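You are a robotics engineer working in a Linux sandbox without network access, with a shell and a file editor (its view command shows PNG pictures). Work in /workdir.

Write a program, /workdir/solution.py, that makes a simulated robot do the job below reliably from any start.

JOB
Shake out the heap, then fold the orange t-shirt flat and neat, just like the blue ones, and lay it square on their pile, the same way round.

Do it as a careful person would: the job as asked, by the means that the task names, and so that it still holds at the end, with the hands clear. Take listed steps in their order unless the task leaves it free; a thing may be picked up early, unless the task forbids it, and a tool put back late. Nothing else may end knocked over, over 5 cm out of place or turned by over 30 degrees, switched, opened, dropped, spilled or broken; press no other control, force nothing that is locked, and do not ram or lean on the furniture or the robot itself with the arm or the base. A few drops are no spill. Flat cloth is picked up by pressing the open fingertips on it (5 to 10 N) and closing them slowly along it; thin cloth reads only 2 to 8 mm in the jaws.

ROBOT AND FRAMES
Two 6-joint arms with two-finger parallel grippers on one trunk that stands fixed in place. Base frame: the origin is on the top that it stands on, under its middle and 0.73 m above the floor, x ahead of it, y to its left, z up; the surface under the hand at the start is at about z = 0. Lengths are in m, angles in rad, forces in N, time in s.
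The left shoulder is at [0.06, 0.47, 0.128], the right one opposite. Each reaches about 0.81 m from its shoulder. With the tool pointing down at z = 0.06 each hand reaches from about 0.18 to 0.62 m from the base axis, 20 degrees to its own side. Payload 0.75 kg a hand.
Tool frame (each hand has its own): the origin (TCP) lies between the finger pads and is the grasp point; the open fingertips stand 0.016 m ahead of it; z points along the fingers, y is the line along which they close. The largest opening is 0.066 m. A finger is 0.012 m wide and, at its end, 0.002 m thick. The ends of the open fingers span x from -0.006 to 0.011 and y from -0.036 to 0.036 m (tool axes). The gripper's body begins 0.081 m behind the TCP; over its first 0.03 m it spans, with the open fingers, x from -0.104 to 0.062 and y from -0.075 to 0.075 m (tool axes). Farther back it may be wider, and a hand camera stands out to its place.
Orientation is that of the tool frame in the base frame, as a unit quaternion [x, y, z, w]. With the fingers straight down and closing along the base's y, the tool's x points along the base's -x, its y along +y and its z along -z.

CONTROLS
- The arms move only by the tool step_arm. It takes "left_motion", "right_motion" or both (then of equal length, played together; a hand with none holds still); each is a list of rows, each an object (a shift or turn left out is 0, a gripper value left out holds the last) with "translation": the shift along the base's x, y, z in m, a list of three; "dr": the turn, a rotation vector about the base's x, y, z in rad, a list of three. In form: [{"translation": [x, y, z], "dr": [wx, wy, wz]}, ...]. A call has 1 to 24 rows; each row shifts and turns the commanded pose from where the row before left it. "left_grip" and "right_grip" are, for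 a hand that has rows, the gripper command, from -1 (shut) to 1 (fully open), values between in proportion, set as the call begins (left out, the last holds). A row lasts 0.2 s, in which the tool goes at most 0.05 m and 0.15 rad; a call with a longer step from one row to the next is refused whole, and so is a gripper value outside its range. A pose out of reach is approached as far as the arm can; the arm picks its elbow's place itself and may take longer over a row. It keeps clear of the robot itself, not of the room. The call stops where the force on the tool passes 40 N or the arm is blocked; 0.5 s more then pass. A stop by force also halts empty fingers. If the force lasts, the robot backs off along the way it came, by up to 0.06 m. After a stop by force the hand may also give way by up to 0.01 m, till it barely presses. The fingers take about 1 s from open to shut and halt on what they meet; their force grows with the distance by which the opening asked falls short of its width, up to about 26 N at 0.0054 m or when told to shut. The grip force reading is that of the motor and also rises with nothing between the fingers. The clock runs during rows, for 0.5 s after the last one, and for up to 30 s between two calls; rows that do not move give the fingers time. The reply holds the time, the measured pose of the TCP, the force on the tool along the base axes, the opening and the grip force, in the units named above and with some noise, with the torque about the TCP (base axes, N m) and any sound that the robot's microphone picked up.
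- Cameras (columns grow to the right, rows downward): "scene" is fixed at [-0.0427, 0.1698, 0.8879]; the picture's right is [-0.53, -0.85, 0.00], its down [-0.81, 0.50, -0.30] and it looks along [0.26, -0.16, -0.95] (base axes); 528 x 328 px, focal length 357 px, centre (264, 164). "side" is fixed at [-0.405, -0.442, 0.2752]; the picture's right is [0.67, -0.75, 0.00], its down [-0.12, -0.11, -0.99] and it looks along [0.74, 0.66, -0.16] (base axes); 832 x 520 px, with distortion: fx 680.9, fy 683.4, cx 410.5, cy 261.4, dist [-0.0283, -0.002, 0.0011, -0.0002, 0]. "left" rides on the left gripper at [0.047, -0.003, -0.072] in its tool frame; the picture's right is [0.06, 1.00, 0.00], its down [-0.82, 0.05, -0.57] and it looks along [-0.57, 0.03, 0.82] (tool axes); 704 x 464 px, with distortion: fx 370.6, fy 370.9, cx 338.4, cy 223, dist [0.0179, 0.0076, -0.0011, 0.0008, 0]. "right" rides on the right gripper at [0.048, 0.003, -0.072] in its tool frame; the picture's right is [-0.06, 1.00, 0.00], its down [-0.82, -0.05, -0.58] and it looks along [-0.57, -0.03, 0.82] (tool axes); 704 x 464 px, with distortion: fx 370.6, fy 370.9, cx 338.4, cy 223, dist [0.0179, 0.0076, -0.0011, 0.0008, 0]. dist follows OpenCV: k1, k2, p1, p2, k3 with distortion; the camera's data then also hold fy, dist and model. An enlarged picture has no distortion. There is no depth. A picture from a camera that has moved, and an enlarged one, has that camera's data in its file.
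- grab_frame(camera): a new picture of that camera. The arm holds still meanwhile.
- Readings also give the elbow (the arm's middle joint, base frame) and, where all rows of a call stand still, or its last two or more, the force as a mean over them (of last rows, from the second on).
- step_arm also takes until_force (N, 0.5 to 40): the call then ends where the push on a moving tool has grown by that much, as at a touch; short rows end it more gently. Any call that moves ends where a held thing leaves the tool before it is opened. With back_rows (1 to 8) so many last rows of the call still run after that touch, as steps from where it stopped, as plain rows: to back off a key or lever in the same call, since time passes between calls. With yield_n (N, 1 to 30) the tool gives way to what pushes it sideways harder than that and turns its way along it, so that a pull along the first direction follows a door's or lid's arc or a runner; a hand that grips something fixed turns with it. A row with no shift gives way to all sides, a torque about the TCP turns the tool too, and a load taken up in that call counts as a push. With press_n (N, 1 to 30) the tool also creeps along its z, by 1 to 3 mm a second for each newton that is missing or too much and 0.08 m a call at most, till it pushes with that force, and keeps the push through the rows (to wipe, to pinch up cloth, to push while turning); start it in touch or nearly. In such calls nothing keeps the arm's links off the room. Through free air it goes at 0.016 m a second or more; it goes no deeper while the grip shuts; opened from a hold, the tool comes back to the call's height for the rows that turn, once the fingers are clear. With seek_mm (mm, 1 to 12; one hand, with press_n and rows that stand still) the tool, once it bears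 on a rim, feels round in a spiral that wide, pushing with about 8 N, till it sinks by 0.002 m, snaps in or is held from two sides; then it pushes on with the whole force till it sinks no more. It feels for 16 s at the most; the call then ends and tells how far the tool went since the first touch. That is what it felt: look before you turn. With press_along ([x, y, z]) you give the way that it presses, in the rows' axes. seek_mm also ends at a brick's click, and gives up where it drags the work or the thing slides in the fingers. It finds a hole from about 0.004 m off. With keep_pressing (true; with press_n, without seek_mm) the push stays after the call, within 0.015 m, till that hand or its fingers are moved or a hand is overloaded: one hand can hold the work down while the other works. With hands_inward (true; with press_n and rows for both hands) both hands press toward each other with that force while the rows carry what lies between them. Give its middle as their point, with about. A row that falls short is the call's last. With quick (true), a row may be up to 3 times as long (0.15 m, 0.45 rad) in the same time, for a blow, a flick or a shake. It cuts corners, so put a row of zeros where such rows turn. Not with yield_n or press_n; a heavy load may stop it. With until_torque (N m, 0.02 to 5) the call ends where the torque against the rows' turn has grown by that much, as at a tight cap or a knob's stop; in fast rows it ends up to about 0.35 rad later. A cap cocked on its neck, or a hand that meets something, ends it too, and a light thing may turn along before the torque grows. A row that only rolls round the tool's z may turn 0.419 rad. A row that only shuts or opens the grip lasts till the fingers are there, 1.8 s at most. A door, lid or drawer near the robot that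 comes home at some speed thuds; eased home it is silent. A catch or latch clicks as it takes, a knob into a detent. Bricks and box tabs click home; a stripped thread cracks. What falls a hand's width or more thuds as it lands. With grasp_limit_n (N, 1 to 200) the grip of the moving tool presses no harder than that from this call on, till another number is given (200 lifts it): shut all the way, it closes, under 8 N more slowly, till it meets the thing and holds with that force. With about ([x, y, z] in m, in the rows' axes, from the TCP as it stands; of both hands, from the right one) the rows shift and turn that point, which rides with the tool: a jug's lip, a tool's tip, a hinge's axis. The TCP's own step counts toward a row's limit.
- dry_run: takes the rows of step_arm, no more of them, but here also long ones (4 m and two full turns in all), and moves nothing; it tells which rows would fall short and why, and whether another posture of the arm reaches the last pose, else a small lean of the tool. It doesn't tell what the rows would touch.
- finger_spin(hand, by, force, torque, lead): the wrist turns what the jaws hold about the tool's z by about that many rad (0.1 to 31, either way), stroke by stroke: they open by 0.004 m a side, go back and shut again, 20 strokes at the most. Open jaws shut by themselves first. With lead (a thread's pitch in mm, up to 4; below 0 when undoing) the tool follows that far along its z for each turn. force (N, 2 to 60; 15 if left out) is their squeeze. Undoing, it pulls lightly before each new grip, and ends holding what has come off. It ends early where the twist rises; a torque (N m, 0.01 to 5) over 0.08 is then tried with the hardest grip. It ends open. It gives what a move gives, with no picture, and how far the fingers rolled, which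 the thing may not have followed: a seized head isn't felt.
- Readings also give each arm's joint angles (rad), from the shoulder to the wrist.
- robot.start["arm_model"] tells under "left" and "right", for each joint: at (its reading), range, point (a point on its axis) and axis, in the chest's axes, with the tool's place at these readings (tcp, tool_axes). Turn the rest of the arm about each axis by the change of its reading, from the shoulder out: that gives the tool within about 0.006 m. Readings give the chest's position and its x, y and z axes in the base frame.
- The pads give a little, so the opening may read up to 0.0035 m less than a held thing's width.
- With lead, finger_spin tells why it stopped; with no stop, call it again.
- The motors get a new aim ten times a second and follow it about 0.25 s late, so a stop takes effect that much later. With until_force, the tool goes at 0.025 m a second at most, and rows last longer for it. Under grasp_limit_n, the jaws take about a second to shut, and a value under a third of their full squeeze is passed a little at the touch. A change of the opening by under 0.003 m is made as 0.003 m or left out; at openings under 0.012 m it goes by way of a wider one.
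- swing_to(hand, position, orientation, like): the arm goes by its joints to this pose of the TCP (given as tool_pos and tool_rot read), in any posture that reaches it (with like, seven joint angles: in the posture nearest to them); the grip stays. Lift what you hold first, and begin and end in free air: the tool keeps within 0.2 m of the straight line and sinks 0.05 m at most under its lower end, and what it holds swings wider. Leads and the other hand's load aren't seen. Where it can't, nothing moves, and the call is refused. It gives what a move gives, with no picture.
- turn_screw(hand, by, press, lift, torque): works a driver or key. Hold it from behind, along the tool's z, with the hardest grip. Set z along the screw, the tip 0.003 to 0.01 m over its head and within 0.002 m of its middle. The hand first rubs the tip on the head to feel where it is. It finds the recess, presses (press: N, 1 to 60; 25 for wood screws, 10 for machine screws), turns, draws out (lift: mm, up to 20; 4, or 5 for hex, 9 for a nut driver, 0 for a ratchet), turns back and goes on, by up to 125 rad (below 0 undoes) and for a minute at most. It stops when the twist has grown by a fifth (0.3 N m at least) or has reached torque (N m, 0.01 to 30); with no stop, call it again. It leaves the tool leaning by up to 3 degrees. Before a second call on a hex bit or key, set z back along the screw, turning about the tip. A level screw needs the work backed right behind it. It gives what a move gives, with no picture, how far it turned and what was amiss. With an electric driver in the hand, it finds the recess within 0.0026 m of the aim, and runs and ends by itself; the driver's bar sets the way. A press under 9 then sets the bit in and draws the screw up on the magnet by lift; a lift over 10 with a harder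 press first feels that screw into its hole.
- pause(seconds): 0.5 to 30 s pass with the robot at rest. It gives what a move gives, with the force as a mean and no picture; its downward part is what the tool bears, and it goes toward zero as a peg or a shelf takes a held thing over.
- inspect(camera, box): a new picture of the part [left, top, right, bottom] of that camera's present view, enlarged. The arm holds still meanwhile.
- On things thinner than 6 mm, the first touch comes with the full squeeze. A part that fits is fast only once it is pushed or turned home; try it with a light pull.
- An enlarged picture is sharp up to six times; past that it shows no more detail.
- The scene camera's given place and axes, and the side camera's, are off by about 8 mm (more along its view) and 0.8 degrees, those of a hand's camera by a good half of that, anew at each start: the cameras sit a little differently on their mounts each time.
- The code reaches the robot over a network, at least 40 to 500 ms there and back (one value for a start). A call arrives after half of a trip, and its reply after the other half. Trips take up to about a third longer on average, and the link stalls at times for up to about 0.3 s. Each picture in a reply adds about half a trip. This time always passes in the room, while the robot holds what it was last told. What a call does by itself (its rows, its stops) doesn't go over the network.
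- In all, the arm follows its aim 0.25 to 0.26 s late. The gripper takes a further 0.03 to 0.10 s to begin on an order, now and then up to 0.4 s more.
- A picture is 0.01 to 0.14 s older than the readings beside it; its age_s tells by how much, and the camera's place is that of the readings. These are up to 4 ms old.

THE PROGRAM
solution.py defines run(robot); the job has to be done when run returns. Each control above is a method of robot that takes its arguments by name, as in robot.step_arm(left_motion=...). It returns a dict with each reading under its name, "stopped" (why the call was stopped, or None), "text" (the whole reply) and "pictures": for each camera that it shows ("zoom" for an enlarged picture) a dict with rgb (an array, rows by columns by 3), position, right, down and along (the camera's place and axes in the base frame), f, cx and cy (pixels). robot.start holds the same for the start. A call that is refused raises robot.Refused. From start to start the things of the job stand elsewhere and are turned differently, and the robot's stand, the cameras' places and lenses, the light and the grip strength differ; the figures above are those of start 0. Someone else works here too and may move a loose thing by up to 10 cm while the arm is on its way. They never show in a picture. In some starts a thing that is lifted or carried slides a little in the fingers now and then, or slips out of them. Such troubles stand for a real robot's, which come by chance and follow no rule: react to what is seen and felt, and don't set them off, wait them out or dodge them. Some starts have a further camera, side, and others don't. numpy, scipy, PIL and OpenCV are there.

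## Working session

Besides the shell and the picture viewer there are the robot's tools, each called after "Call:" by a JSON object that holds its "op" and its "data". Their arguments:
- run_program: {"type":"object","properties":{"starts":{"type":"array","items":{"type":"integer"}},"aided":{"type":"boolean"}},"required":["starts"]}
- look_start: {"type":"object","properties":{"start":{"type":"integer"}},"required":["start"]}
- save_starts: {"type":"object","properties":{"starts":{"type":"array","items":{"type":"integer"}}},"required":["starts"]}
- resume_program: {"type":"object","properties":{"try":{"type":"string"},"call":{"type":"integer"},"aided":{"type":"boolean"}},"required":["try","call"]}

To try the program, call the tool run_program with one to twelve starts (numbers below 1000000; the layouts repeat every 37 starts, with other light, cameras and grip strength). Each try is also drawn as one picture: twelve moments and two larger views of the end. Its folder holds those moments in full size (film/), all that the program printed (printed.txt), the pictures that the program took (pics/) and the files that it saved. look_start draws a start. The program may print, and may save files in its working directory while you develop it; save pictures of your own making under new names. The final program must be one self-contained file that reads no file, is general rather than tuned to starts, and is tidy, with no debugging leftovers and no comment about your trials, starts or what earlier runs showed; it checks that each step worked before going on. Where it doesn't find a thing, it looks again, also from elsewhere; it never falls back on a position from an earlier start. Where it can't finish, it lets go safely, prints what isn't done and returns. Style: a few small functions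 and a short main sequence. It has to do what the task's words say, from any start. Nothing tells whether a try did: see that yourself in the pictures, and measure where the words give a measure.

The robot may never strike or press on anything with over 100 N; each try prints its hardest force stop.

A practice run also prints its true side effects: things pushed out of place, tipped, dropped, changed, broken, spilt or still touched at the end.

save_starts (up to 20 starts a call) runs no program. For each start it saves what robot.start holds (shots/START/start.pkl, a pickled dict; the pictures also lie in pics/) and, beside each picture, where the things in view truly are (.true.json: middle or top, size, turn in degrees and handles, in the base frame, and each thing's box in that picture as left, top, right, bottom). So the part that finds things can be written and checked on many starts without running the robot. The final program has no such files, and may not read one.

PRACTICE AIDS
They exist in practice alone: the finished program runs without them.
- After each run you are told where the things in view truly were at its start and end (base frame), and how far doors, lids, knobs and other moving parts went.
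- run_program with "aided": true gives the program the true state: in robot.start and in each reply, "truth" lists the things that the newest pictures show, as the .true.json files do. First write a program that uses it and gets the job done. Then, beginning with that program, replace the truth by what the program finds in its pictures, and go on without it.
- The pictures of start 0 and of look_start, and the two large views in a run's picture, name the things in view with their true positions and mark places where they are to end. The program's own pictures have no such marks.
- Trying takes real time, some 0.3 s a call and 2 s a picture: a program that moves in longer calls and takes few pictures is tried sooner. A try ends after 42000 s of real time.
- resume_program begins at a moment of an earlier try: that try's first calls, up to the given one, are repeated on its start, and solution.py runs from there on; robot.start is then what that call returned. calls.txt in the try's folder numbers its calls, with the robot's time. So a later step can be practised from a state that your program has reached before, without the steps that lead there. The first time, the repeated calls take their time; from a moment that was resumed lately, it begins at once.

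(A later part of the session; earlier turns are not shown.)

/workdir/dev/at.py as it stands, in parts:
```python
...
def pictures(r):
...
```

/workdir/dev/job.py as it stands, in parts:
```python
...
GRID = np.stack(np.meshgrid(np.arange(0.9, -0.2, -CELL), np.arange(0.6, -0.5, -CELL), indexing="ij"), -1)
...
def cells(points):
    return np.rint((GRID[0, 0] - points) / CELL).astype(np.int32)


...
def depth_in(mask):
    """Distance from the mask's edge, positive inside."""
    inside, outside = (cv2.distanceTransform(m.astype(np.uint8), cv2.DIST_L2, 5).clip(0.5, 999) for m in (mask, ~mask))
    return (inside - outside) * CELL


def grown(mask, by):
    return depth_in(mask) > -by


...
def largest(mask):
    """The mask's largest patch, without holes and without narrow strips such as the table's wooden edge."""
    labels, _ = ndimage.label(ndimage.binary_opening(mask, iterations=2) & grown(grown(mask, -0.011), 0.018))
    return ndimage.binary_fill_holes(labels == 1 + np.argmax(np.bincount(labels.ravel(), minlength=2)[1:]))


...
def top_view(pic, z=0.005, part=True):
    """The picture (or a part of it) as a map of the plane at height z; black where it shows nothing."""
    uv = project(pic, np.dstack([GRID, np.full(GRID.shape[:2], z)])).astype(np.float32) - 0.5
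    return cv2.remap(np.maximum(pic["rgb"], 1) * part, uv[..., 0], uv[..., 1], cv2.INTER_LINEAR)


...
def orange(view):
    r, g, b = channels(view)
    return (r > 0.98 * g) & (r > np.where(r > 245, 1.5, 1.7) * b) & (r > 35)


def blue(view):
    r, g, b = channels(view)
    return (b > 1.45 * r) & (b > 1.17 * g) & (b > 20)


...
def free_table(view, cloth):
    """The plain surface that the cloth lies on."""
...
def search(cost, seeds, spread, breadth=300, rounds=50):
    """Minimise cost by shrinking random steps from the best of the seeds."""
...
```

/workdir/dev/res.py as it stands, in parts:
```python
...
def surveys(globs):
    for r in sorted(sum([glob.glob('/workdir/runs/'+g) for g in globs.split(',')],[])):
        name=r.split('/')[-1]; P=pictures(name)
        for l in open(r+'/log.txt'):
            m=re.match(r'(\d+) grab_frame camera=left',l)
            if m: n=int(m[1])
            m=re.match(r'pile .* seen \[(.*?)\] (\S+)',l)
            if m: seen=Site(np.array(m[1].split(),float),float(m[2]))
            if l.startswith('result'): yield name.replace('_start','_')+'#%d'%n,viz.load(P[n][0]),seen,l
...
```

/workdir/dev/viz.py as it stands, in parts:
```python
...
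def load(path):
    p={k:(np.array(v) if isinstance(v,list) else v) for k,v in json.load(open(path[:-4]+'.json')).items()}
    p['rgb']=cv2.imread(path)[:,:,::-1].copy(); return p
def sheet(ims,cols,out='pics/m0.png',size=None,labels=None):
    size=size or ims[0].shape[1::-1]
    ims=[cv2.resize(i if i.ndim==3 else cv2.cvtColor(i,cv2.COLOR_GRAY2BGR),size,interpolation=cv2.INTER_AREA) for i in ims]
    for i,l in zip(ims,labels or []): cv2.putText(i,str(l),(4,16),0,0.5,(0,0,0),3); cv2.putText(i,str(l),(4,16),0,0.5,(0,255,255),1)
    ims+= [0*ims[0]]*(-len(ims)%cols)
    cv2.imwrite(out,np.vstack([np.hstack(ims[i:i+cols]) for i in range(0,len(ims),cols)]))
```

View /workdir/pics/m0.png

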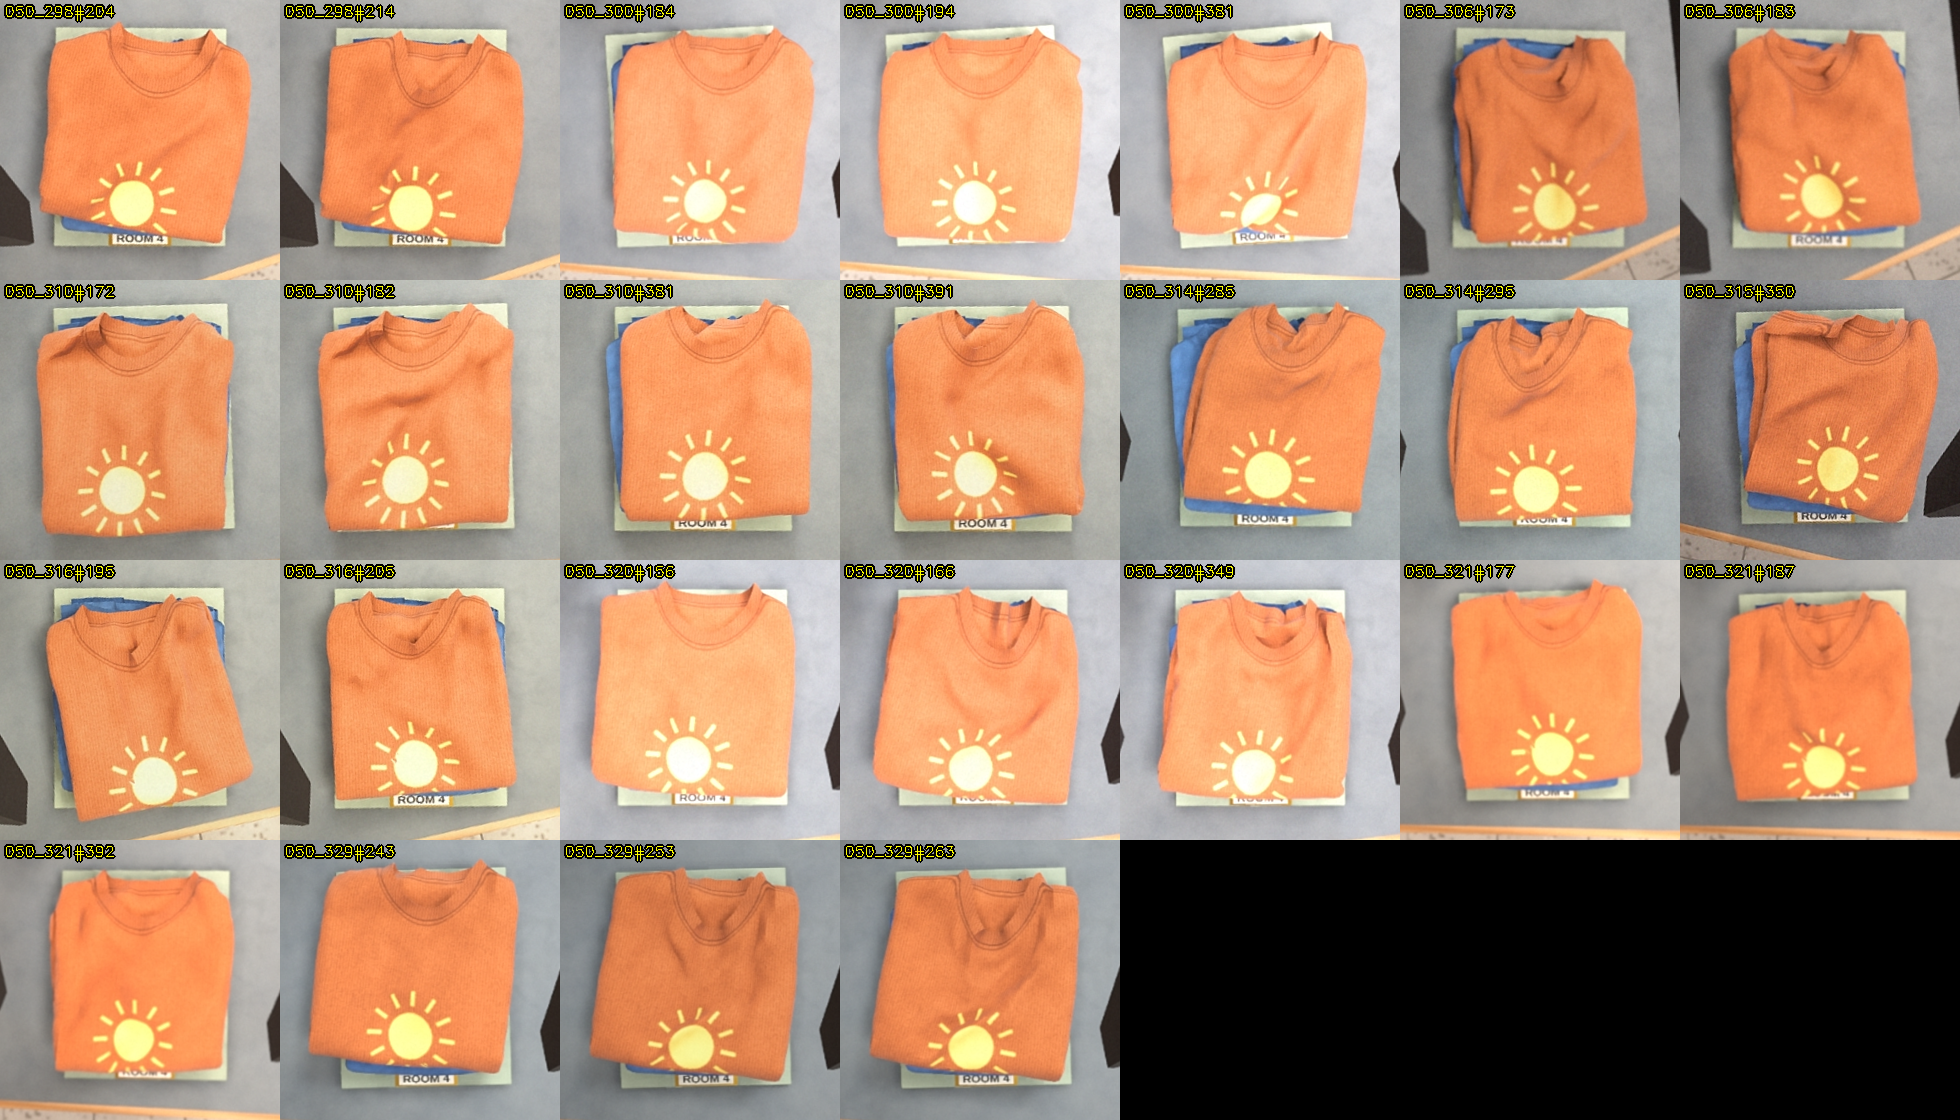

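```bash
cd /workdir && timeout 100 python3 dev/first2.py '050*'; grep -E "^(end|fit|span|site|tip|laid|hold|turn)" runs/050_start327/log.txt | cut -c1-150; cat dev/fits.py | head -40
```

```text
heap 298#25 0 0.377 [4.26 5.23 0.09] 0.93 1.48 | 
heap 298#241 0 0.52 [0.87 2.26 0.05] 0.32 0.31 | 35:3.3p
heap 300#25 1 0.457 [4.67 4.73 0.11] 0.09 1.61 | SB
heap 300#230 1 0.432 [0.87 2.3  0.06] 0.98 0.63 | 34:1.4 38:0.7p 38:0.7 38:0.7 far STRIP
heap 302#25 0 0.402 [1.63 5.16 0.02] 1.81 2.41 | 
heap 302#220 0 0.369 [4.68 4.76 0.13] 0.96 0.69 | 34:2.4p
heap 306#25 0 0.401 [4.39 5.14 0.02] 1.4 1.6 | 
heap 306#220 0 0.456 [0.72 2.28 0.02] 1.24 2.47 | 
heap 310#31 0 0.443 [0.57 2.63 0.04] 0.59 0.27 | 36:1.4p 38:0.6 far STRIP
heap 310#209 0 0.409 [6.31 3.11 0.06] 1.07 0.4 | 36:0.6 38:0.5p 39:0.2 far STRIP
heap 314#31 0 0.408 [0.82 2.48 0.03] 1.76 1.64 | 
heap 315#25 1 0.396 [2.21 3.29 0.1 ] 0.61 3.19 | 
heap 316#25 0 0.468 [4.74 4.69 0.11] 0.35 1.64 | 
heap 316#242 0 0.48 [0.94 2.23 0.08] 0.47 0.34 | 39:1.3p 37:0.9 37:0.9 38:0.6p 39:0.5 far STRIP
heap 320#25 1 0.476 [0.68 2.42 0.08] 1.02 0.5 | 37:0.2p 38:0.3 far STRIP
heap 320#194 1 0.52 [0.8  2.33 0.04] 1.05 0.34 | 35:1.6p 34:0.7 37:0.9p 38:0.7 far STRIP
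heap 321#25 1 0.486 [0.9  2.26 0.09] 0.71 0.3 | 38:0.9 39:1.1p 40:0.2 far STRIP
heap 321#215 1 0.464 [0.79 2.37 0.04] 0.49 0.32 | 35:2.2 33:1.9p 35:1.3 39:0.8p 40:1.0 40:0.4 far STRIP
heap 327#25 2 0.425 [4.42 4.77 0.12] 0.61 2.13 | 
heap 329#34 0 0.438 [2.39 0.73 0.07] 0.37 1.91 | 
heap 329#290 0 0.447 0   | ..
left 298#45 0 0.481 [4.77 4.7  0.12] 0.46 1.61 | 
left 298#65 0 0.52 [0.92 2.25 0.05] 0.33 0.4 | 35:1.8p 36:0.4 far STRIP
left 300#68 1 0.497 [0.84 2.28 0.07] 0.4 0.26 | 38:0.4 far STRIP
left 302#144 0 0.351 [3.8  4.42 0.06] 1.34 2.98 | 
left 302#164 0 0.509 [5.8  3.58 0.02] 0.43 0.04 | 39:0.3 far SB
left 306#246 0 0.52 [0.66 2.41 0.03] 0.45 0.15 | 37:infp
left 314#116 0 0.519 [0.92 2.22 0.05] 0.53 0.35 | 34:1.3p 37:1.4 37:0.5 far STRIP
left 315#79 1 0.52 [0.79 2.36 0.08] 0.24 0.17 | 39:0.8 39:1.7 38:1.4p 37:1.2 37:1.1 38:0.9p 39:0.3 far
left 316#46 0 0.498 [0.93 2.25 0.07] 0.45 0.25 | 36:0.5p 40:0.3 far STRIP
left 327#186 2 0.515 [0.68 2.31 0.05] 0.35 0.14 | 37:1.7 37:2.2 38:1.6p ..
left 329#90 0 0.52 [0.87 2.27 0.05] 0.38 0.41 | 35:0.7p 38:0.6 far STRIP
right 298#275 0 0.508 0   | ..
right 302#254 0 0.447 0   | ..
right 306#280 0 0.505 0   | ..
right 314#89 0 0.462 [4.86 4.57 0.08] 0.37 1.63 | 
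right 315#52 1 0.506 [4.63 4.75 0.11] 0.22 1.65 | 
right 315#184 1 0.502 [0.76 2.38 0.03] 0.18 0.14 | 37:2.4
right 315#218 1 0.486 [0.72 2.44 0.07] 0.12 0.06 | 39:0.4 far STRIP
right 327#46 2 0.469 [4.52 4.69 0.11] 0.34 2.11 | 
right 327#67 2 0.488 [4.58 4.68 0.11] 0.27 2.15 | 
right 327#88 2 0.472 [4.56 4.69 0.12] 0.22 2.25 | 
right 327#109 2 0.469 [4.55 4.67 0.11] 0.27 2.21 | 
right 327#130 2 0.47 [4.56 4.69 0.11] 0.24 2.2 | 
right 327#151 2 0.414 [6.44 5.44 0.  ] 1.14 0.52 | 33:inf
right 329#61 0 0.479 [4.82 4.64 0.11] 0.21 1.74 | 
tip 302#46 0 0.49 [0.88 2.3  0.08] 0.46 0.23 | 39:0.4 far STRIP
tip 306#47 0 0.494 [0.76 2.4  0.07] 0.24 0.06 | 39:0.3 far STRIP
tip 314#62 0 0.52 [2.26 0.88 0.06] 0.15 1.56 | 
site [ 0.173 -0.062 -0.201] 0.7
site [ 0.204 -0.003  0.233] 8.8
tip [0.18491543 0.0168294 ]
tip [0.1271561  0.02285356]
span 0.425
fit [0.145, -0.084, 4.422, 4.767, 0.119, 0.0] 0.61 area 0.13 flaw 1.22 side 2.13
end left False 0.5 0.56 [ 0.39  -0.066]
end right False 0.5 0.174 [ 0.008 -0.274]
tip [0.13434421 0.07131154]
span 0.469
fit [0.147, -0.077, 4.516, 4.694, 0.108, 0.0] 0.34 area 0.125 flaw 0.68 side 2.11
end left False 0.34 0.63 [ 0.382 -0.058]
end right False 0.34 0.186 [ 0.018 -0.278]
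tip [0.153281   0.09205136]
span 0.488
fit [0.162, -0.067, 4.577, 4.685, 0.113, 0.0] 0.27 area 0.13 flaw 0.54 side 2.15
end left False 0.28 0.719 [ 0.364 -0.186]
end right False 0.28 0.171 [ 0.03  -0.276]
tip [0.12350454 0.07497668]
span 0.472
fit [0.162, -0.071, 4.555, 4.689, 0.115, 0.0] 0.22 area 0.132 flaw 0.44 side 2.25
end left False 0.22 0.771 [ 0.36  -0.188]
end right False 0.22 0.209 [ 0.022 -0.276]
tip [0.1789256  0.08564894]
span 0.469
fit [0.163, -0.07, 4.553, 4.672, 0.113, 0.0] 0.27 area 0.132 flaw 0.55 side 2.21
end left False 0.25 0.793 [ 0.38 -0.17]
end right False 0.25 0.166 [ 0.02  -0.276]
tip [0.10572623 0.06929565]
span 0.47
fit [0.155, -0.074, 4.561, 4.687, 0.113, 0.0] 0.24 area 0.132 flaw 0.47 side 2.2
end left False 0.26 0.774 [ 0.376 -0.174]
end right False 0.26 0.184 [ 0.018 -0.282]
tip [0.25216275 0.03338142]
span 0.414
fit [0.28, -0.085, 6.437, 5.441, 0.003, 0.0] 1.14 area 0.084 flaw 2.28 side 0.52
hold False 0.332
laid [0.079, 0.042, -0.706, 3.294, 1.036, 0.029] inf s 0.03 flaw inf astray 0.316 print False apart 0.358
fit [0.066, 0.045, -0.859, 3.005, 1.041, 0.029] inf area 0.1 flaw inf side 1.97
end left False 0.68 0.027 [0.082 0.252]
tip [ 0.1454514  -0.12437669]
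span 0.515
fit [0.107, -0.038, 0.675, 2.314, 0.05, 0.0] 0.35 area 0.107 flaw 0.71 side 0.14
hold False 0.373
laid [0.157, -0.032, 0.283, 3.083, 0.993, -0.001] 0.85 s 0.03 flaw 1.71 astray 0.07 print False apart 0.394
hold False 0.373
laid [0.151, -0.036, 0.255, 2.991, 1.008, -0.007] 1.09 s 0.11 flaw 2.18 astray 0.071 print False apart 0.39
fit [0.143, -0.038, 0.222, 3.285, 1.0, -0.004] 1.19 area 0.134 flaw 2.64 side 0.1
hold False 0.384
laid [0.129, -0.01, -0.006, 3.131, 1.019, 0.0] 0.81 s 0.03 flaw 1.63 astray 0.132 print True apart 0.39
"""fits.py RUNGLOB [width [cols [kinds]]]: each look with its logged fit drawn in, a start to a row"""
import sys,re; sys.path.insert(0,'/workdir/dev')
import viz,glob,json
from job import *
W=int(sys.argv[2]) if len(sys.argv)>2 else 260; cols=int(sys.argv[3]) if len(sys.argv)>3 else 6; kinds=tuple((sys.argv[4] if len(sys.argv)>4 else 'fit,laid').split(','))
ims=[];L=[]
for r in sum([sorted(glob.glob('/workdir/runs/'+g)) for g in sys.argv[1].split(',')],[]):
    pics=[p for p in sorted(glob.glob(r.replace('runs','keep')+'/*_scene.png') or glob.glob(r+'/pics/*_scene.png'))]; lines=open(r+'/log.txt').readlines()
    k=len(pics)-sum('camera=scene' in l and 'grab' in l for l in lines)-1
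    for l in lines:
        if 'grab_frame camera=scene' in l: k+=1; n=l.split()[0]
        if l.startswith(kinds) and not re.search(r'/[12] flaw|/0.0[24]/',l):
            o=top_view(viz.load(pics[k]))[:,:,::-1].copy(); m=re.match(r'(fit|laid) (\[.*?\])',l)
            if m:
                for q in cells(placed(np.array((json.loads(m[2])+[0])[:6]),along(OUTLINE,0.02))): cv2.circle(o,(int(q[1]),int(q[0])),1,(0,255,0),-1)
            ims.append(o[170:470,130:470]); L.append(f"{r.split('start')[1]}#{n} {l.split()[0]} "+(' '.join(l.split(']')[1].split()[:3 if ' s ' in l else 1]) if m else ''))

viz.sheet(ims,cols,'/workdir/pics/m0.png',size=(W,W*300//340),labels=L)
```

```bash
cd /workdir && cat > dev/tips.py <<'E'
"""tips.py RUN[:from-to],... W cols: looks of the shakes with chosen spots and the true corners (hem blue, sleeves red)"""
import sys,re; sys.path.insert(0,'/workdir/dev')
import viz,glob,json
from job import *
W=int(sys.argv[2]); cols=int(sys.argv[3]); ims=[];L=[]
for g in sys.argv[1].split(','):
    g,_,rng=g.partition(':'); lo,hi=map(int,(rng or '0-9999').split('-')); r='/workdir/runs/'+g.replace('_','_start')
    pics=sorted(glob.glob(r.replace('runs','keep')+'/*_scene.png')); lines=open(r+'/log.txt').readlines()
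    k=len(pics)-sum('camera=scene' in l and 'grab' in l for l in lines)-1; last=None
    for l in lines:
        if 'grab_frame camera=scene' in l: k+=1; n=int(l.split()[0])
        if 'TRUTH' in l: T=json.loads(l[l.index('{'):])
        if l.startswith(('tip','end')) and lo<=n<=hi:
            o=top_view(viz.load(pics[k]))[:,:,::-1].copy()
            q=cells(np.array(re.search(r'\[(.*?)\]',l)[1].split(),float)); cv2.circle(o,(int(q[1]),int(q[0])),7,(0,255,0),2)
            C=[v for kk,v in T.items() if 'corner' in kk][0]
            for i,c in enumerate(C): q=cells(np.array(c[:2])); cv2.circle(o,(int(q[1]),int(q[0])),4,(255,0,0) if i<2 else (0,0,255),-1)
            if last==k: ims.pop(); L.pop()
            last=k; ims.append(o[190:490,130:500]); L.append(f"{g[4:]}#{n} "+' '.join(l.split()[:2 if l[0]=='e' else 1]))
viz.sheet(ims,cols,'/workdir/pics/m0.png',size=(W,W*300//370),labels=L)
E
timeout 200 python3 dev/tips.py 050_327:0-135,050_314:60-118,050_315:28-80,050_329:36-92,050_298:25-66 280 7
```

```text
(no output)
```

View /workdir/pics/m0.png

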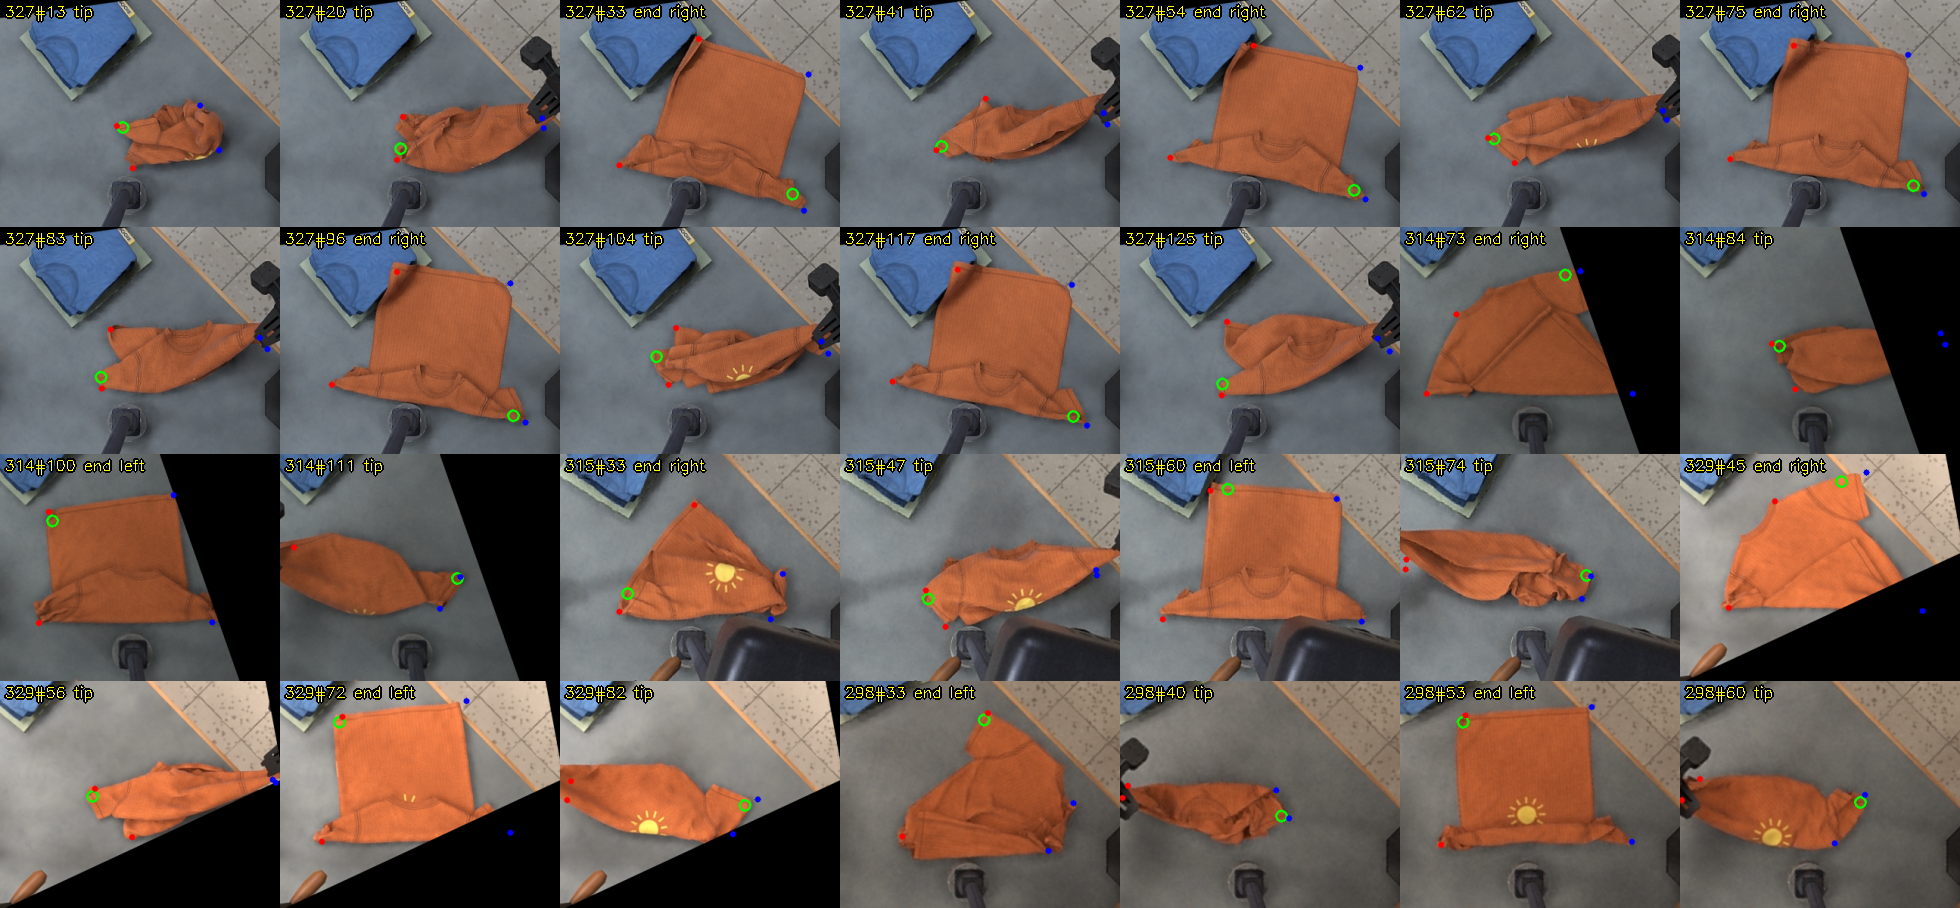

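```bash
cd /workdir && dev/lg2 050_300 30 56 220; echo; dev/lg2 050_302 186 196 260; echo; dev/lg2 049_261 64 72 260; echo; dev/lg2 049_285 314 324 260; grep -c BLUE runs/050*/log.txt
```

```text
30 l=1 r=1 L[0.097,0.196,0.034] F[0.0,6.8,2.0] q=-0.2 n=33 g=0.0025 R[0.101,-0.254,0.036] F[0.4,-3.6,4.1] q=-0.2 n=10 g=0.0036
31 l=11 r=11 l=0.06 r=0.06 Q L[0.278,0.424,0.199] F[-7.5,1.2,-5.8] q=-0.0 n=0 g=0.0355 R[0.284,-0.422,0.199] F[-6.0,-1.6,-5.1] q=-0.0 n=0 g=0.0346
fit [0.195,-0.06,4.673,4.734,0.107,0.0] 0.09 area 0.128 flaw 0.19 side 1.61
end left False 0.09 0.119 [0.424 0.068]
34 l=7 l=0.21 Q L[0.417,0.075,0.096] F[2.4,-2.1,4.1] q=-0.0 n=0 g=0.0405
sight left [0.424 0.068] [-0.004  0.004] 0.009
36 l=1 L[0.419,0.073,0.055] F[2.7,-3.1,3.9] q=-0.0 n=0 g=0.0405
37 l=7 press_n=6 L[0.415,0.067,0.027] F[-3.5,1.7,6.0] q=-0.0 n=0 g=0.04
   BLUE [[0.508,0.178,0.039],52.0]
38 l=5 l=-1.0 press_n=6 L[0.418,0.071,0.017] F[5.5,-8.1,11.2] q=-0.0 n=26 g=0.0
   BLUE [[0.508,0.178,0.043],52.0]
39 l=2 l=0.21 L[0.413,0.072,0.019] F[-8.4,8.5,-0.1] q=-0.0 n=0 g=0.0398
   BLUE [[0.513,0.184,0.043],51.0]
40 l=3 l=0.21 Q L[0.414,0.072,0.081] F[9.7,-10.6,2.4] q=-0.0 n=0 g=0.04
sight left [0.42  0.067] [0.004 0.012] 0.02
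42 l=1 L[0.421,0.077,0.054] F[1.8,-2.8,4.1] q=-0.0 n=0 g=0.04
43 l=7 press_n=6 L[0.420,0.073,0.024] F[-1.8,-1.0,8.3] q=-0.0 n=0 g=0.0394
   BLUE [[0.513,0.185,0.039],51.0]
44 l=5 l=-1.0 press_n=6 L[0.422,0.076,0.017] F[1.2,-1.9,8.6] q=-0.0 n=26 g=0.0
   BLUE [[0.513,0.184,0.043],51.0]
45 l=2 l=0.21 L[0.418,0.076,0.018] F[-2.6,-1.8,3.7] q=-0.0 n=0 g=0.0394
   BLUE [[0.517,0.188,0.043],50.0]
46 l=3 l=0.21 Q L[0.419,0.078,0.080] F[9.8,-11.0,3.1] q=-0.0 n=0 g=0.04
sight left [0.416 0.065] [0.002 0.014] 0.019
48 l=1 L[0.417,0.080,0.048] F[7.0,-6.1,2.2] q=-0.0 n=0 g=0.04
49 l=7 press_n=6 L[0.417,0.077,0.018] F[1.9,-3.0,8.9] q=-0.0 n=0 g=0.0398
   BLUE [[0.517,0.188,0.042],50.0]
50 l=5 l=-1.0 press_n=6 L[0.420,0.079,0.017] F[3.7,-1.3,9.7] q=-0.0 n=2 g=0.0007
   BLUE [[0.517,0.188,0.043],50.0]
51 l=24 Q L[0.221,0.298,0.153] F[5.8,-6.6,3.2] q=0.0 n=0 g=0.0004
52 l=1 Q L[0.234,0.342,0.147] F[7.9,-5.3,3.2] q=-0.0 n=0 g=0.0004
SETBACK the cloth slipped from the fingers
53 l=7 r=7 l=0.06 r=0.06 Q L[0.289,0.430,0.204] F[1.1,0.6,4.6] q=-0.0 n=0 g=0.0353 R[0.288,-0.424,0.202] F[6.4,1.1,3.3] q=-0.0 n=0 g=0.0346
fit [0.2,-0.054,4.689,4.738,0.108,0.0] 0.16 area 0.128 flaw 0.32 side 1.67
end left False 0.16 0.191 [0.426 0.068]
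56 l=7 l=0.21 Q L[0.428,0.085,0.093] F[3.0,-1.8,4.4] q=-0.0 n=0 g=0.0403

crease -1 0.096 [-0.001  0.097] {'left': np.float64(0.001),'right': np.float64(0.001)}
187 l=12 r=12 l=0.06 r=0.06 Q L[0.278,0.393,0.195] F[0.9,-1.0,-5.0] q=-0.0 n=0 g=0.0348 R[0.292,-0.435,0.198] F[8.4,0.9,4.0] q=-0.0 n=0 g=0.0348
fit [0.186,0.01,0.268,3.152,0.097,-0.004] 0.15 area 0.134 flaw 0.3 far 0.14
189 l=11 r=11 l=0.09 r=0.09 Q L[0.277,0.243,0.099] F[0.8,-0.7,3.9] q=-0.3 n=0 g=0.0348 R[0.447,-0.059,0.088] F[-15.4,-15.3,-4.2] q=-1.3 n=0 g=0.0348
sight left [0.284 0.266] [-0.006 -0.031] 0.014
sight right [ 0.45  -0.038] [ 0.006 -0.016] 0.017
192 l=1 r=1 L[0.281,0.236,0.060] F[1.1,0.1,4.2] q=-0.3 n=0 g=0.0348 R[0.454,-0.058,0.055] F[4.0,4.4,3.7] q=-1.3 n=0 g=0.0348
193 l=7 r=7 press_n=6 L[0.282,0.234,0.018] F[-0.3,0.9,18.1] q=-0.3 n=0 g=0.0348 R[0.456,-0.057,0.017] F[3.7,4.6,9.4] q=-1.3 n=0 g=0.0347
194 l=5 r=5 l=-1.0 r=-1.0 press_n=6 L[0.280,0.233,0.018] F[-3.2,0.2,9.8] q=-0.3 n=3 g=0.0053 R[0.456,-0.057,0.017] F[-3.9,-3.4,7.3] q=-1.3 n=3 g=0.0021
195 l=10 r=10 L[0.256,0.227,0.056] F[-1.5,2.9,-2.4] q=-0.2 n=24 g=0.0032 R[0.391,-0.081,0.089] F[-1.8,-4.0,-1.7] q=-0.9 n=0 g=0.0008 !! stopped in row 4 (right hand): the held thing left the tool; the commanded pose is now the measured one
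SETBACK stopped in row 4 (right hand): the held thing left the tool; the commanded pose is now the measured one
196 l=18 r=18 L[0.227,0.077,0.144] F[-0.3,23.1,5.1] q=0.1 n=24 g=0.0032 R[0.236,-0.125,0.148] F[2.6,-23.2,3.4] q=0.1 n=0 g=0.0008

64 l=11 r=11 l=0.06 r=0.06 Q L[0.286,0.421,0.191] F[3.2,-1.1,-3.8] q=-0.0 n=0 g=0.0352 R[0.272,-0.419,0.199] F[8.8,1.9,4.3] q=-0.0 n=0 g=0.0346
fit [0.187,-0.015,0.076,3.152,0.103,0.015] 0.14 area 0.14 flaw 0.29 far 0.1
66 l=10 r=10 l=0.09 r=0.09 Q L[0.320,0.224,0.097] F[0.6,-1.1,3.9] q=-0.5 n=0 g=0.0352 R[0.419,-0.124,0.097] F[1.9,1.1,4.4] q=-1.1 n=0 g=0.0346
sight left [0.322 0.22 ] [-0.002  0.004] 0.013
sight right [ 0.438 -0.12 ] [0.    0.004] 0.008
69 l=1 r=1 L[0.319,0.226,0.056] F[0.5,-1.7,3.7] q=-0.5 n=0 g=0.0352 R[0.430,-0.116,0.050] F[-13.1,-11.6,0.0] q=-1.1 n=0 g=0.0346
70 l=7 r=7 press_n=6 L[0.321,0.224,0.019] F[-1.1,-1.2,11.6] q=-0.5 n=0 g=0.0355 R[0.436,-0.111,0.019] F[5.3,5.6,13.1] q=-1.2 n=0 g=0.0349
71 l=5 r=5 l=-1.0 r=-1.0 press_n=6 L[0.321,0.224,0.018] F[3.0,-3.7,10.0] q=-0.5 n=22 g=0.0032 R[0.436,-0.112,0.019] F[6.0,5.7,10.0] q=-1.2 n=3 g=0.0083
72 l=10 r=10 L[0.293,0.225,0.056] F[0.8,-1.7,1.4] q=-0.5 n=23 g=0.0032 R[0.364,-0.117,0.092] F[0.9,2.2,0.7] q=-0.7 n=6 g=0.0 !! stopped in row 4 (right hand): the held thing left the tool; the commanded pose is now the measured one
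SETBACK stopped in row 4 (right hand): the held thing left the tool; the commanded pose is now the measured one

sight right [ 0.452 -0.082] [-0.017  0.026] 0.012
315 r=1 R[0.434,-0.057,0.056] F[3.3,3.2,5.0] q=-1.2 n=0 g=0.0359
316 r=7 press_n=6 R[0.435,-0.056,0.02] F[6.4,8.2,11.1] q=-1.2 n=0 g=0.0352
317 r=5 r=-1.0 press_n=6 R[0.435,-0.057,0.018] F[-1.0,-1.3,8.7] q=-1.2 n=22 g=0.0
318 r=2 r=0.09 R[0.433,-0.059,0.023] F[-13.7,-14.5,-0.8] q=-1.2 n=0 g=0.0359
319 r=3 r=0.09 Q R[0.429,-0.060,0.095] F[-2.1,-3.4,1.5] q=-1.2 n=0 g=0.0359
sight right [ 0.448 -0.081] [-0.017  0.024] 0.007
321 r=1 R[0.428,-0.061,0.052] F[5.7,5.2,3.4] q=-1.2 n=0 g=0.0359
322 r=7 press_n=6 R[0.429,-0.060,0.020] F[7.6,9.3,12.9] q=-1.2 n=0 g=0.0352
323 r=5 r=-1.0 press_n=6 R[0.43,-0.061,0.018] F[0.2,1.7,8.2] q=-1.2 n=0 g=0.0011
324 l=10 r=10 L[0.174,0.201,0.035] F[1.2,-0.3,3.6] q=0.7 n=5 g=0.0041 R[0.178,-0.120,0.036] F[0.1,1.9,4.8] q=0.3 n=22 g=0.0
SETBACK the cloth slipped from the fingers
runs/050_start298/log.txt:2
runs/050_start300/log.txt:13
runs/050_start302/log.txt:1
runs/050_start306/log.txt:2
runs/050_start310/log.txt:3
runs/050_start314/log.txt:1
runs/050_start315/log.txt:4
runs/050_start316/log.txt:3
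runs/050_start320/log.txt:1
runs/050_start321/log.txt:1
runs/050_start327/log.txt:2
runs/050_start329/log.txt:1
```

```bash
cd /workdir && dev/lg2 050_300 0 8 160; dev/lg2 050_300 56 64 200; cat > /tmp/o.py <<'E'
import sys; sys.path.insert(0,'/workdir/dev')
import viz,glob
from job import *
from at import pictures
ims=[];L=[]
for name,ns in(('050_start300',(32,35,41)),('050_start327',(33,))):
    P=pictures(name); v=top_view(viz.load(P[2][0])); heap=largest(orange(v)&(GRID[...,0]>-0.03)); free=free_table(v,heap); seen=depth_in(v.any(2))
    room=np.min([depth_in(free|(seen<0.012)),-depth_in(blue(v)&~grown(free,-0.01))-0.012],0)
    for n in (2,)+ns:
        n=min(P,key=lambda k:abs(k-n))
        o=top_view(viz.load(P[n][0]))[:,:,::-1].copy(); m=room>0.022; o[m&~ndimage.binary_erosion(m)]=(0,255,0)
        q=cells(np.array((0.424,0.068))); cv2.circle(o,(int(q[1]),int(q[0])),3,(255,0,255),1)
        ims.append(o[130:330,160:360]);L.append(name+' '+P[n][0][-13:])
viz.sheet(ims,4,'/workdir/pics/m0.png',size=(450,450),labels=L)
E
timeout 100 python3 /tmp/o.py
```

```text
   BLUE [[0.507,0.178,0.043],52.0]
1 l=9 r=9 L[0.301,0.520,0.258] F[2.6,0.4,-0.7] q=-0.0 n=0 g=0.0661 R[0.302,-0.517,0.254] F[2.0,0.2,-5.0] q=-0.0 n=0 g=0.0661
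site [ 0.214 -0.031 -0.   ] 0.0
site [ 0.207 -0.004  0.186] 0.9
6 r=9 r=0.21 Q R[0.142,-0.102,0.150] F[0.7,-0.8,4.3] q=-0.0 n=0 g=0.04
7 r=1 R[0.141,-0.103,0.109] F[0.4,0.0,4.6] q=-0.0 n=0 g=0.04
8 r=7 press_n=6 R[0.141,-0.103,0.062] F[1.0,1.5,4.8] q=-0.0 n=0 g=0.04
56 l=7 l=0.21 Q L[0.428,0.085,0.093] F[3.0,-1.8,4.4] q=-0.0 n=0 g=0.0403
sight left [0.426 0.068] [-0.004  0.004] 0.003
58 l=1 L[0.422,0.075,0.052] F[2.5,-0.9,4.1] q=-0.0 n=0 g=0.0403
59 l=7 press_n=6 L[0.421,0.072,0.016] F[1.1,-1.9,12.1] q=-0.0 n=0 g=0.0401
60 l=5 l=-1.0 press_n=6 L[0.418,0.070,0.016] F[-5.4,4.3,9.5] q=-0.0 n=33 g=0.0027
61 l=24 Q L[0.213,0.287,0.154] F[5.9,-6.7,2.6] q=0.0 n=32 g=0.0025
62 l=1 Q L[0.228,0.333,0.148] F[6.1,-5.8,2.7] q=-0.0 n=34 g=0.0025
tip [ 0.16158219 -0.10207842]
64 r=7 r=0.21 Q R[0.159,-0.107,0.100] F[1.7,-0.1,3.9] q=-0.0 n=0 g=0.0396
```

View /workdir/pics/m0.png

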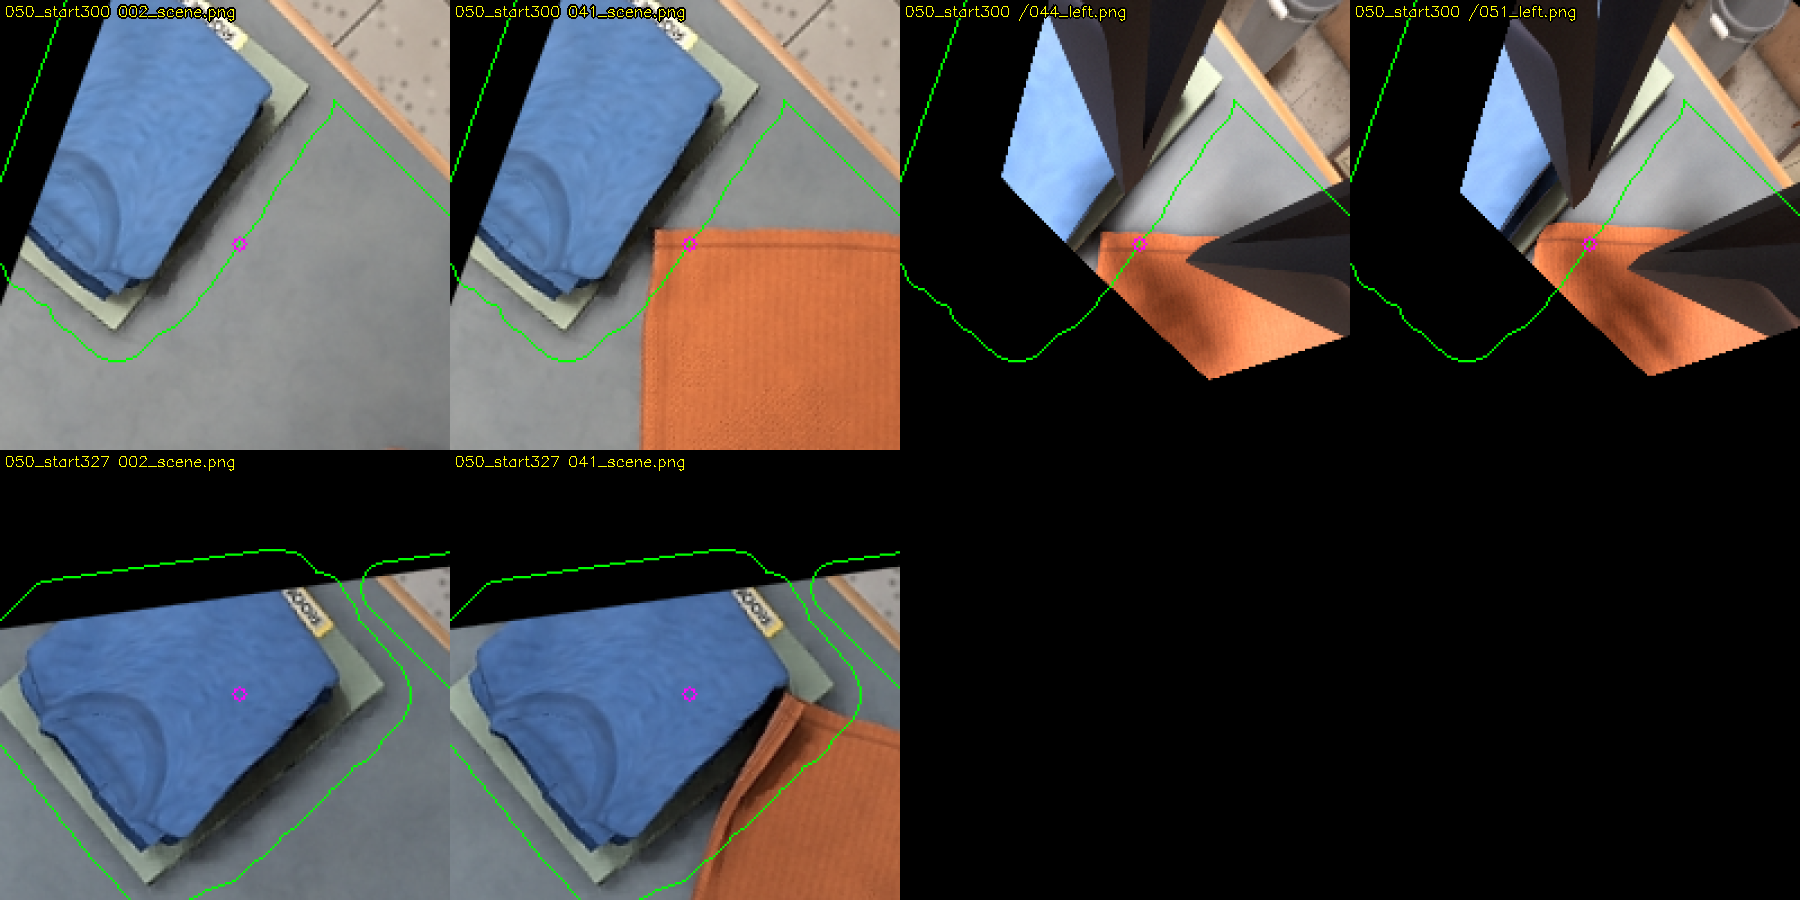

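```bash
cd /workdir && cat > /tmp/pg.py <<'E'
import glob,re,numpy as np
from collections import Counter
R=[];C=Counter()
for r in sorted(glob.glob('runs/04[6-9]*')+glob.glob('runs/05*')):
    L=open(r+'/log.txt').readlines(); ctx=''
    for i,l in enumerate(L):
        if l.startswith('fit'): ctx='far' if ' far ' in l else 'side'
        if l.startswith(('tip','end','strip','packet','SETB','site')): ctx=l.split()[0]
        if 'grip=-1' in l and 'press_n' in l:
            for h in 'LR':
                m=re.search(r' '+h+r'\[.*?n=(\d+) g=(\S+)',l)
                if not m: continue
                nx=[(k,mm) for k in L[i+1:i+60] if (mm:=re.search(r' '+h+r'\[.*?n=(\d+) g=(\S+)',k))]
                if not nx: continue
                k,mm=nx[0]; opened={'L':'left','R':'right'}[h]+'_grip' in k
                g,n=float(m[2]),int(m[1]); C[ctx,h,'miss' if g<=0.0004 else 'ok']+=1
                if not opened: R.append((g,n,float(mm[2]),int(mm[1]),ctx,h,r[5:],l.split()[0],'left the tool' in k))
print(sorted(C.items()))
for x in sorted(R):
    if x[0]<0.002 or x[2]<0.0015 or x[-1]: print(x)
print(len(R),np.mean([x[1]<8 for x in R]))
E
python3 /tmp/pg.py
```

```text
[(('SETBACK', 'L', 'ok'), 18), (('SETBACK', 'R', 'miss'), 2), (('SETBACK', 'R', 'ok'), 11), (('end', 'L', 'miss'), 4), (('end', 'L', 'ok'), 25), (('end', 'R', 'miss'), 1), (('end', 'R', 'ok'), 26), (('far', 'L', 'ok'), 67), (('far', 'R', 'miss'), 6), (('far', 'R', 'ok'), 66), (('side', 'L', 'miss'), 12), (('side', 'L', 'ok'), 265), (('side', 'R', 'miss'), 11), (('side', 'R', 'ok'), 267), (('site', 'R', 'ok'), 60), (('strip', 'L', 'ok'), 61), (('strip', 'R', 'ok'), 61), (('tip', 'L', 'miss'), 9), (('tip', 'L', 'ok'), 169), (('tip', 'R', 'miss'), 1), (('tip', 'R', 'ok'), 173)]
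(0.0007, 2, 0.0004, 0, 'end', 'L', '050_start300', '50', False)
(0.0011, 0, 0.0, 22, 'far', 'R', '049_start285', '323', False)
(0.0011, 33, 0.001, 33, 'end', 'L', '050_start315', '71', False)
(0.0012, 28, 0.0012, 29, 'end', 'L', '050_start306', '239', False)
(0.0012, 29, 0.0012, 30, 'side', 'R', '047_start188', '151', False)
(0.0013, 33, 0.0012, 33, 'side', 'L', '049_start268', '139', False)
(0.0013, 33, 0.0013, 33, 'side', 'R', '049_start268', '209', False)
(0.0013, 33, 0.0013, 33, 'tip', 'L', '048_start249', '25', False)
(0.0014, 33, 0.0012, 33, 'end', 'L', '049_start268', '189', False)
(0.0014, 33, 0.0013, 33, 'end', 'R', '050_start315', '44', False)
(0.0014, 33, 0.0014, 33, 'tip', 'L', '047_start210', '73', False)
(0.0015, 26, 0.0015, 26, 'side', 'L', '046_start165', '169', False)
(0.0016, 28, 0.0, 22, 'side', 'L', '046_start157', '37', True)
(0.0016, 31, 0.0016, 31, 'side', 'R', '049_start268', '237', False)
(0.0016, 33, 0.0011, 33, 'side', 'R', '047_start194', '37', False)
(0.0016, 33, 0.0014, 32, 'tip', 'L', '047_start197', '130', False)
(0.0016, 33, 0.0016, 32, 'side', 'R', '048_start231', '74', False)
(0.0016, 33, 0.0016, 33, 'side', 'R', '049_start268', '52', False)
(0.0016, 34, 0.0013, 33, 'far', 'R', '048_start231', '98', False)
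(0.0017, 24, 0.0015, 24, 'side', 'R', '047_start216', '98', False)
(0.0017, 24, 0.0017, 24, 'side', 'R', '047_start216', '37', False)
(0.0017, 30, 0.0014, 30, 'tip', 'R', '047_start188', '110', False)
(0.0017, 30, 0.0017, 30, 'side', 'R', '047_start188', '164', False)
(0.0018, 21, 0.0016, 22, 'side', 'R', '046_start157', '103', False)
(0.0018, 22, 0.0014, 22, 'side', 'L', '046_start169', '98', False)
(0.0018, 22, 0.0017, 22, 'side', 'L', '047_start220', '131', False)
(0.0018, 29, 0.0016, 29, 'SETBACK', 'L', '050_start306', '203', False)
(0.0018, 29, 0.0018, 29, 'side', 'R', '050_start310', '64', False)
(0.0018, 32, 0.0015, 33, 'side', 'L', '048_start249', '38', False)
(0.0018, 33, 0.0017, 33, 'side', 'L', '047_start197', '142', False)
(0.0018, 33, 0.0018, 33, 'side', 'L', '049_start268', '237', False)
(0.0018, 33, 0.0018, 33, 'side', 'R', '050_start310', '256', False)
(0.0018, 34, 0.0016, 33, 'side', 'L', '047_start210', '37', False)
(0.0018, 34, 0.0016, 33, 'tip', 'L', '047_start210', '106', False)
(0.0019, 20, 0.0019, 21, 'side', 'R', '049_start287', '72', False)
(0.0019, 23, 0.0017, 24, 'side', 'R', '047_start216', '111', False)
(0.0019, 23, 0.0019, 23, 'tip', 'R', '049_start261', '95', False)
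(0.0019, 24, 0.0019, 24, 'far', 'L', '046_start182', '126', False)
(0.0019, 24, 0.0019, 24, 'side', 'R', '046_start182', '97', False)
(0.0019, 25, 0.0017, 24, 'far', 'R', '047_start216', '194', False)
(0.0019, 28, 0.0019, 28, 'side', 'R', '049_start285', '52', False)
(0.0019, 30, 0.0019, 30, 'side', 'R', '047_start207', '84', False)
(0.0019, 30, 0.0019, 30, 'site', 'R', '046_start148', '9', False)
(0.0019, 33, 0.0018, 33, 'side', 'R', '049_start268', '175', False)
(0.0019, 33, 0.0019, 33, 'side', 'R', '049_start268', '251', False)
(0.0019, 33, 0.0019, 33, 'side', 'R', '049_start278', '78', False)
(0.0019, 33, 0.0019, 33, 'tip', 'R', '049_start268', '74', False)
(0.0021, 3, 0.0008, 0, 'far', 'R', '050_start302', '194', True)
(0.0024, 29, 0.0022, 28, 'side', 'R', '046_start157', '43', True)
(0.0032, 22, 0.0032, 23, 'far', 'L', '049_start261', '71', True)
(0.0035, 6, 0.0013, 33, 'side', 'L', '047_start219', '139', False)
(0.0037, 4, 0.0008, 32, 'side', 'L', '049_start268', '175', False)
(0.0045, 3, 0.0024, 22, 'side', 'R', '048_start222', '91', True)
(0.0053, 3, 0.0032, 24, 'far', 'L', '050_start302', '194', True)
(0.0063, 3, 0.0, 18, 'side', 'L', '048_start222', '91', True)
(0.0083, 3, 0.0, 6, 'far', 'R', '049_start261', '71', True)
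1264 0.2310126582278481
```

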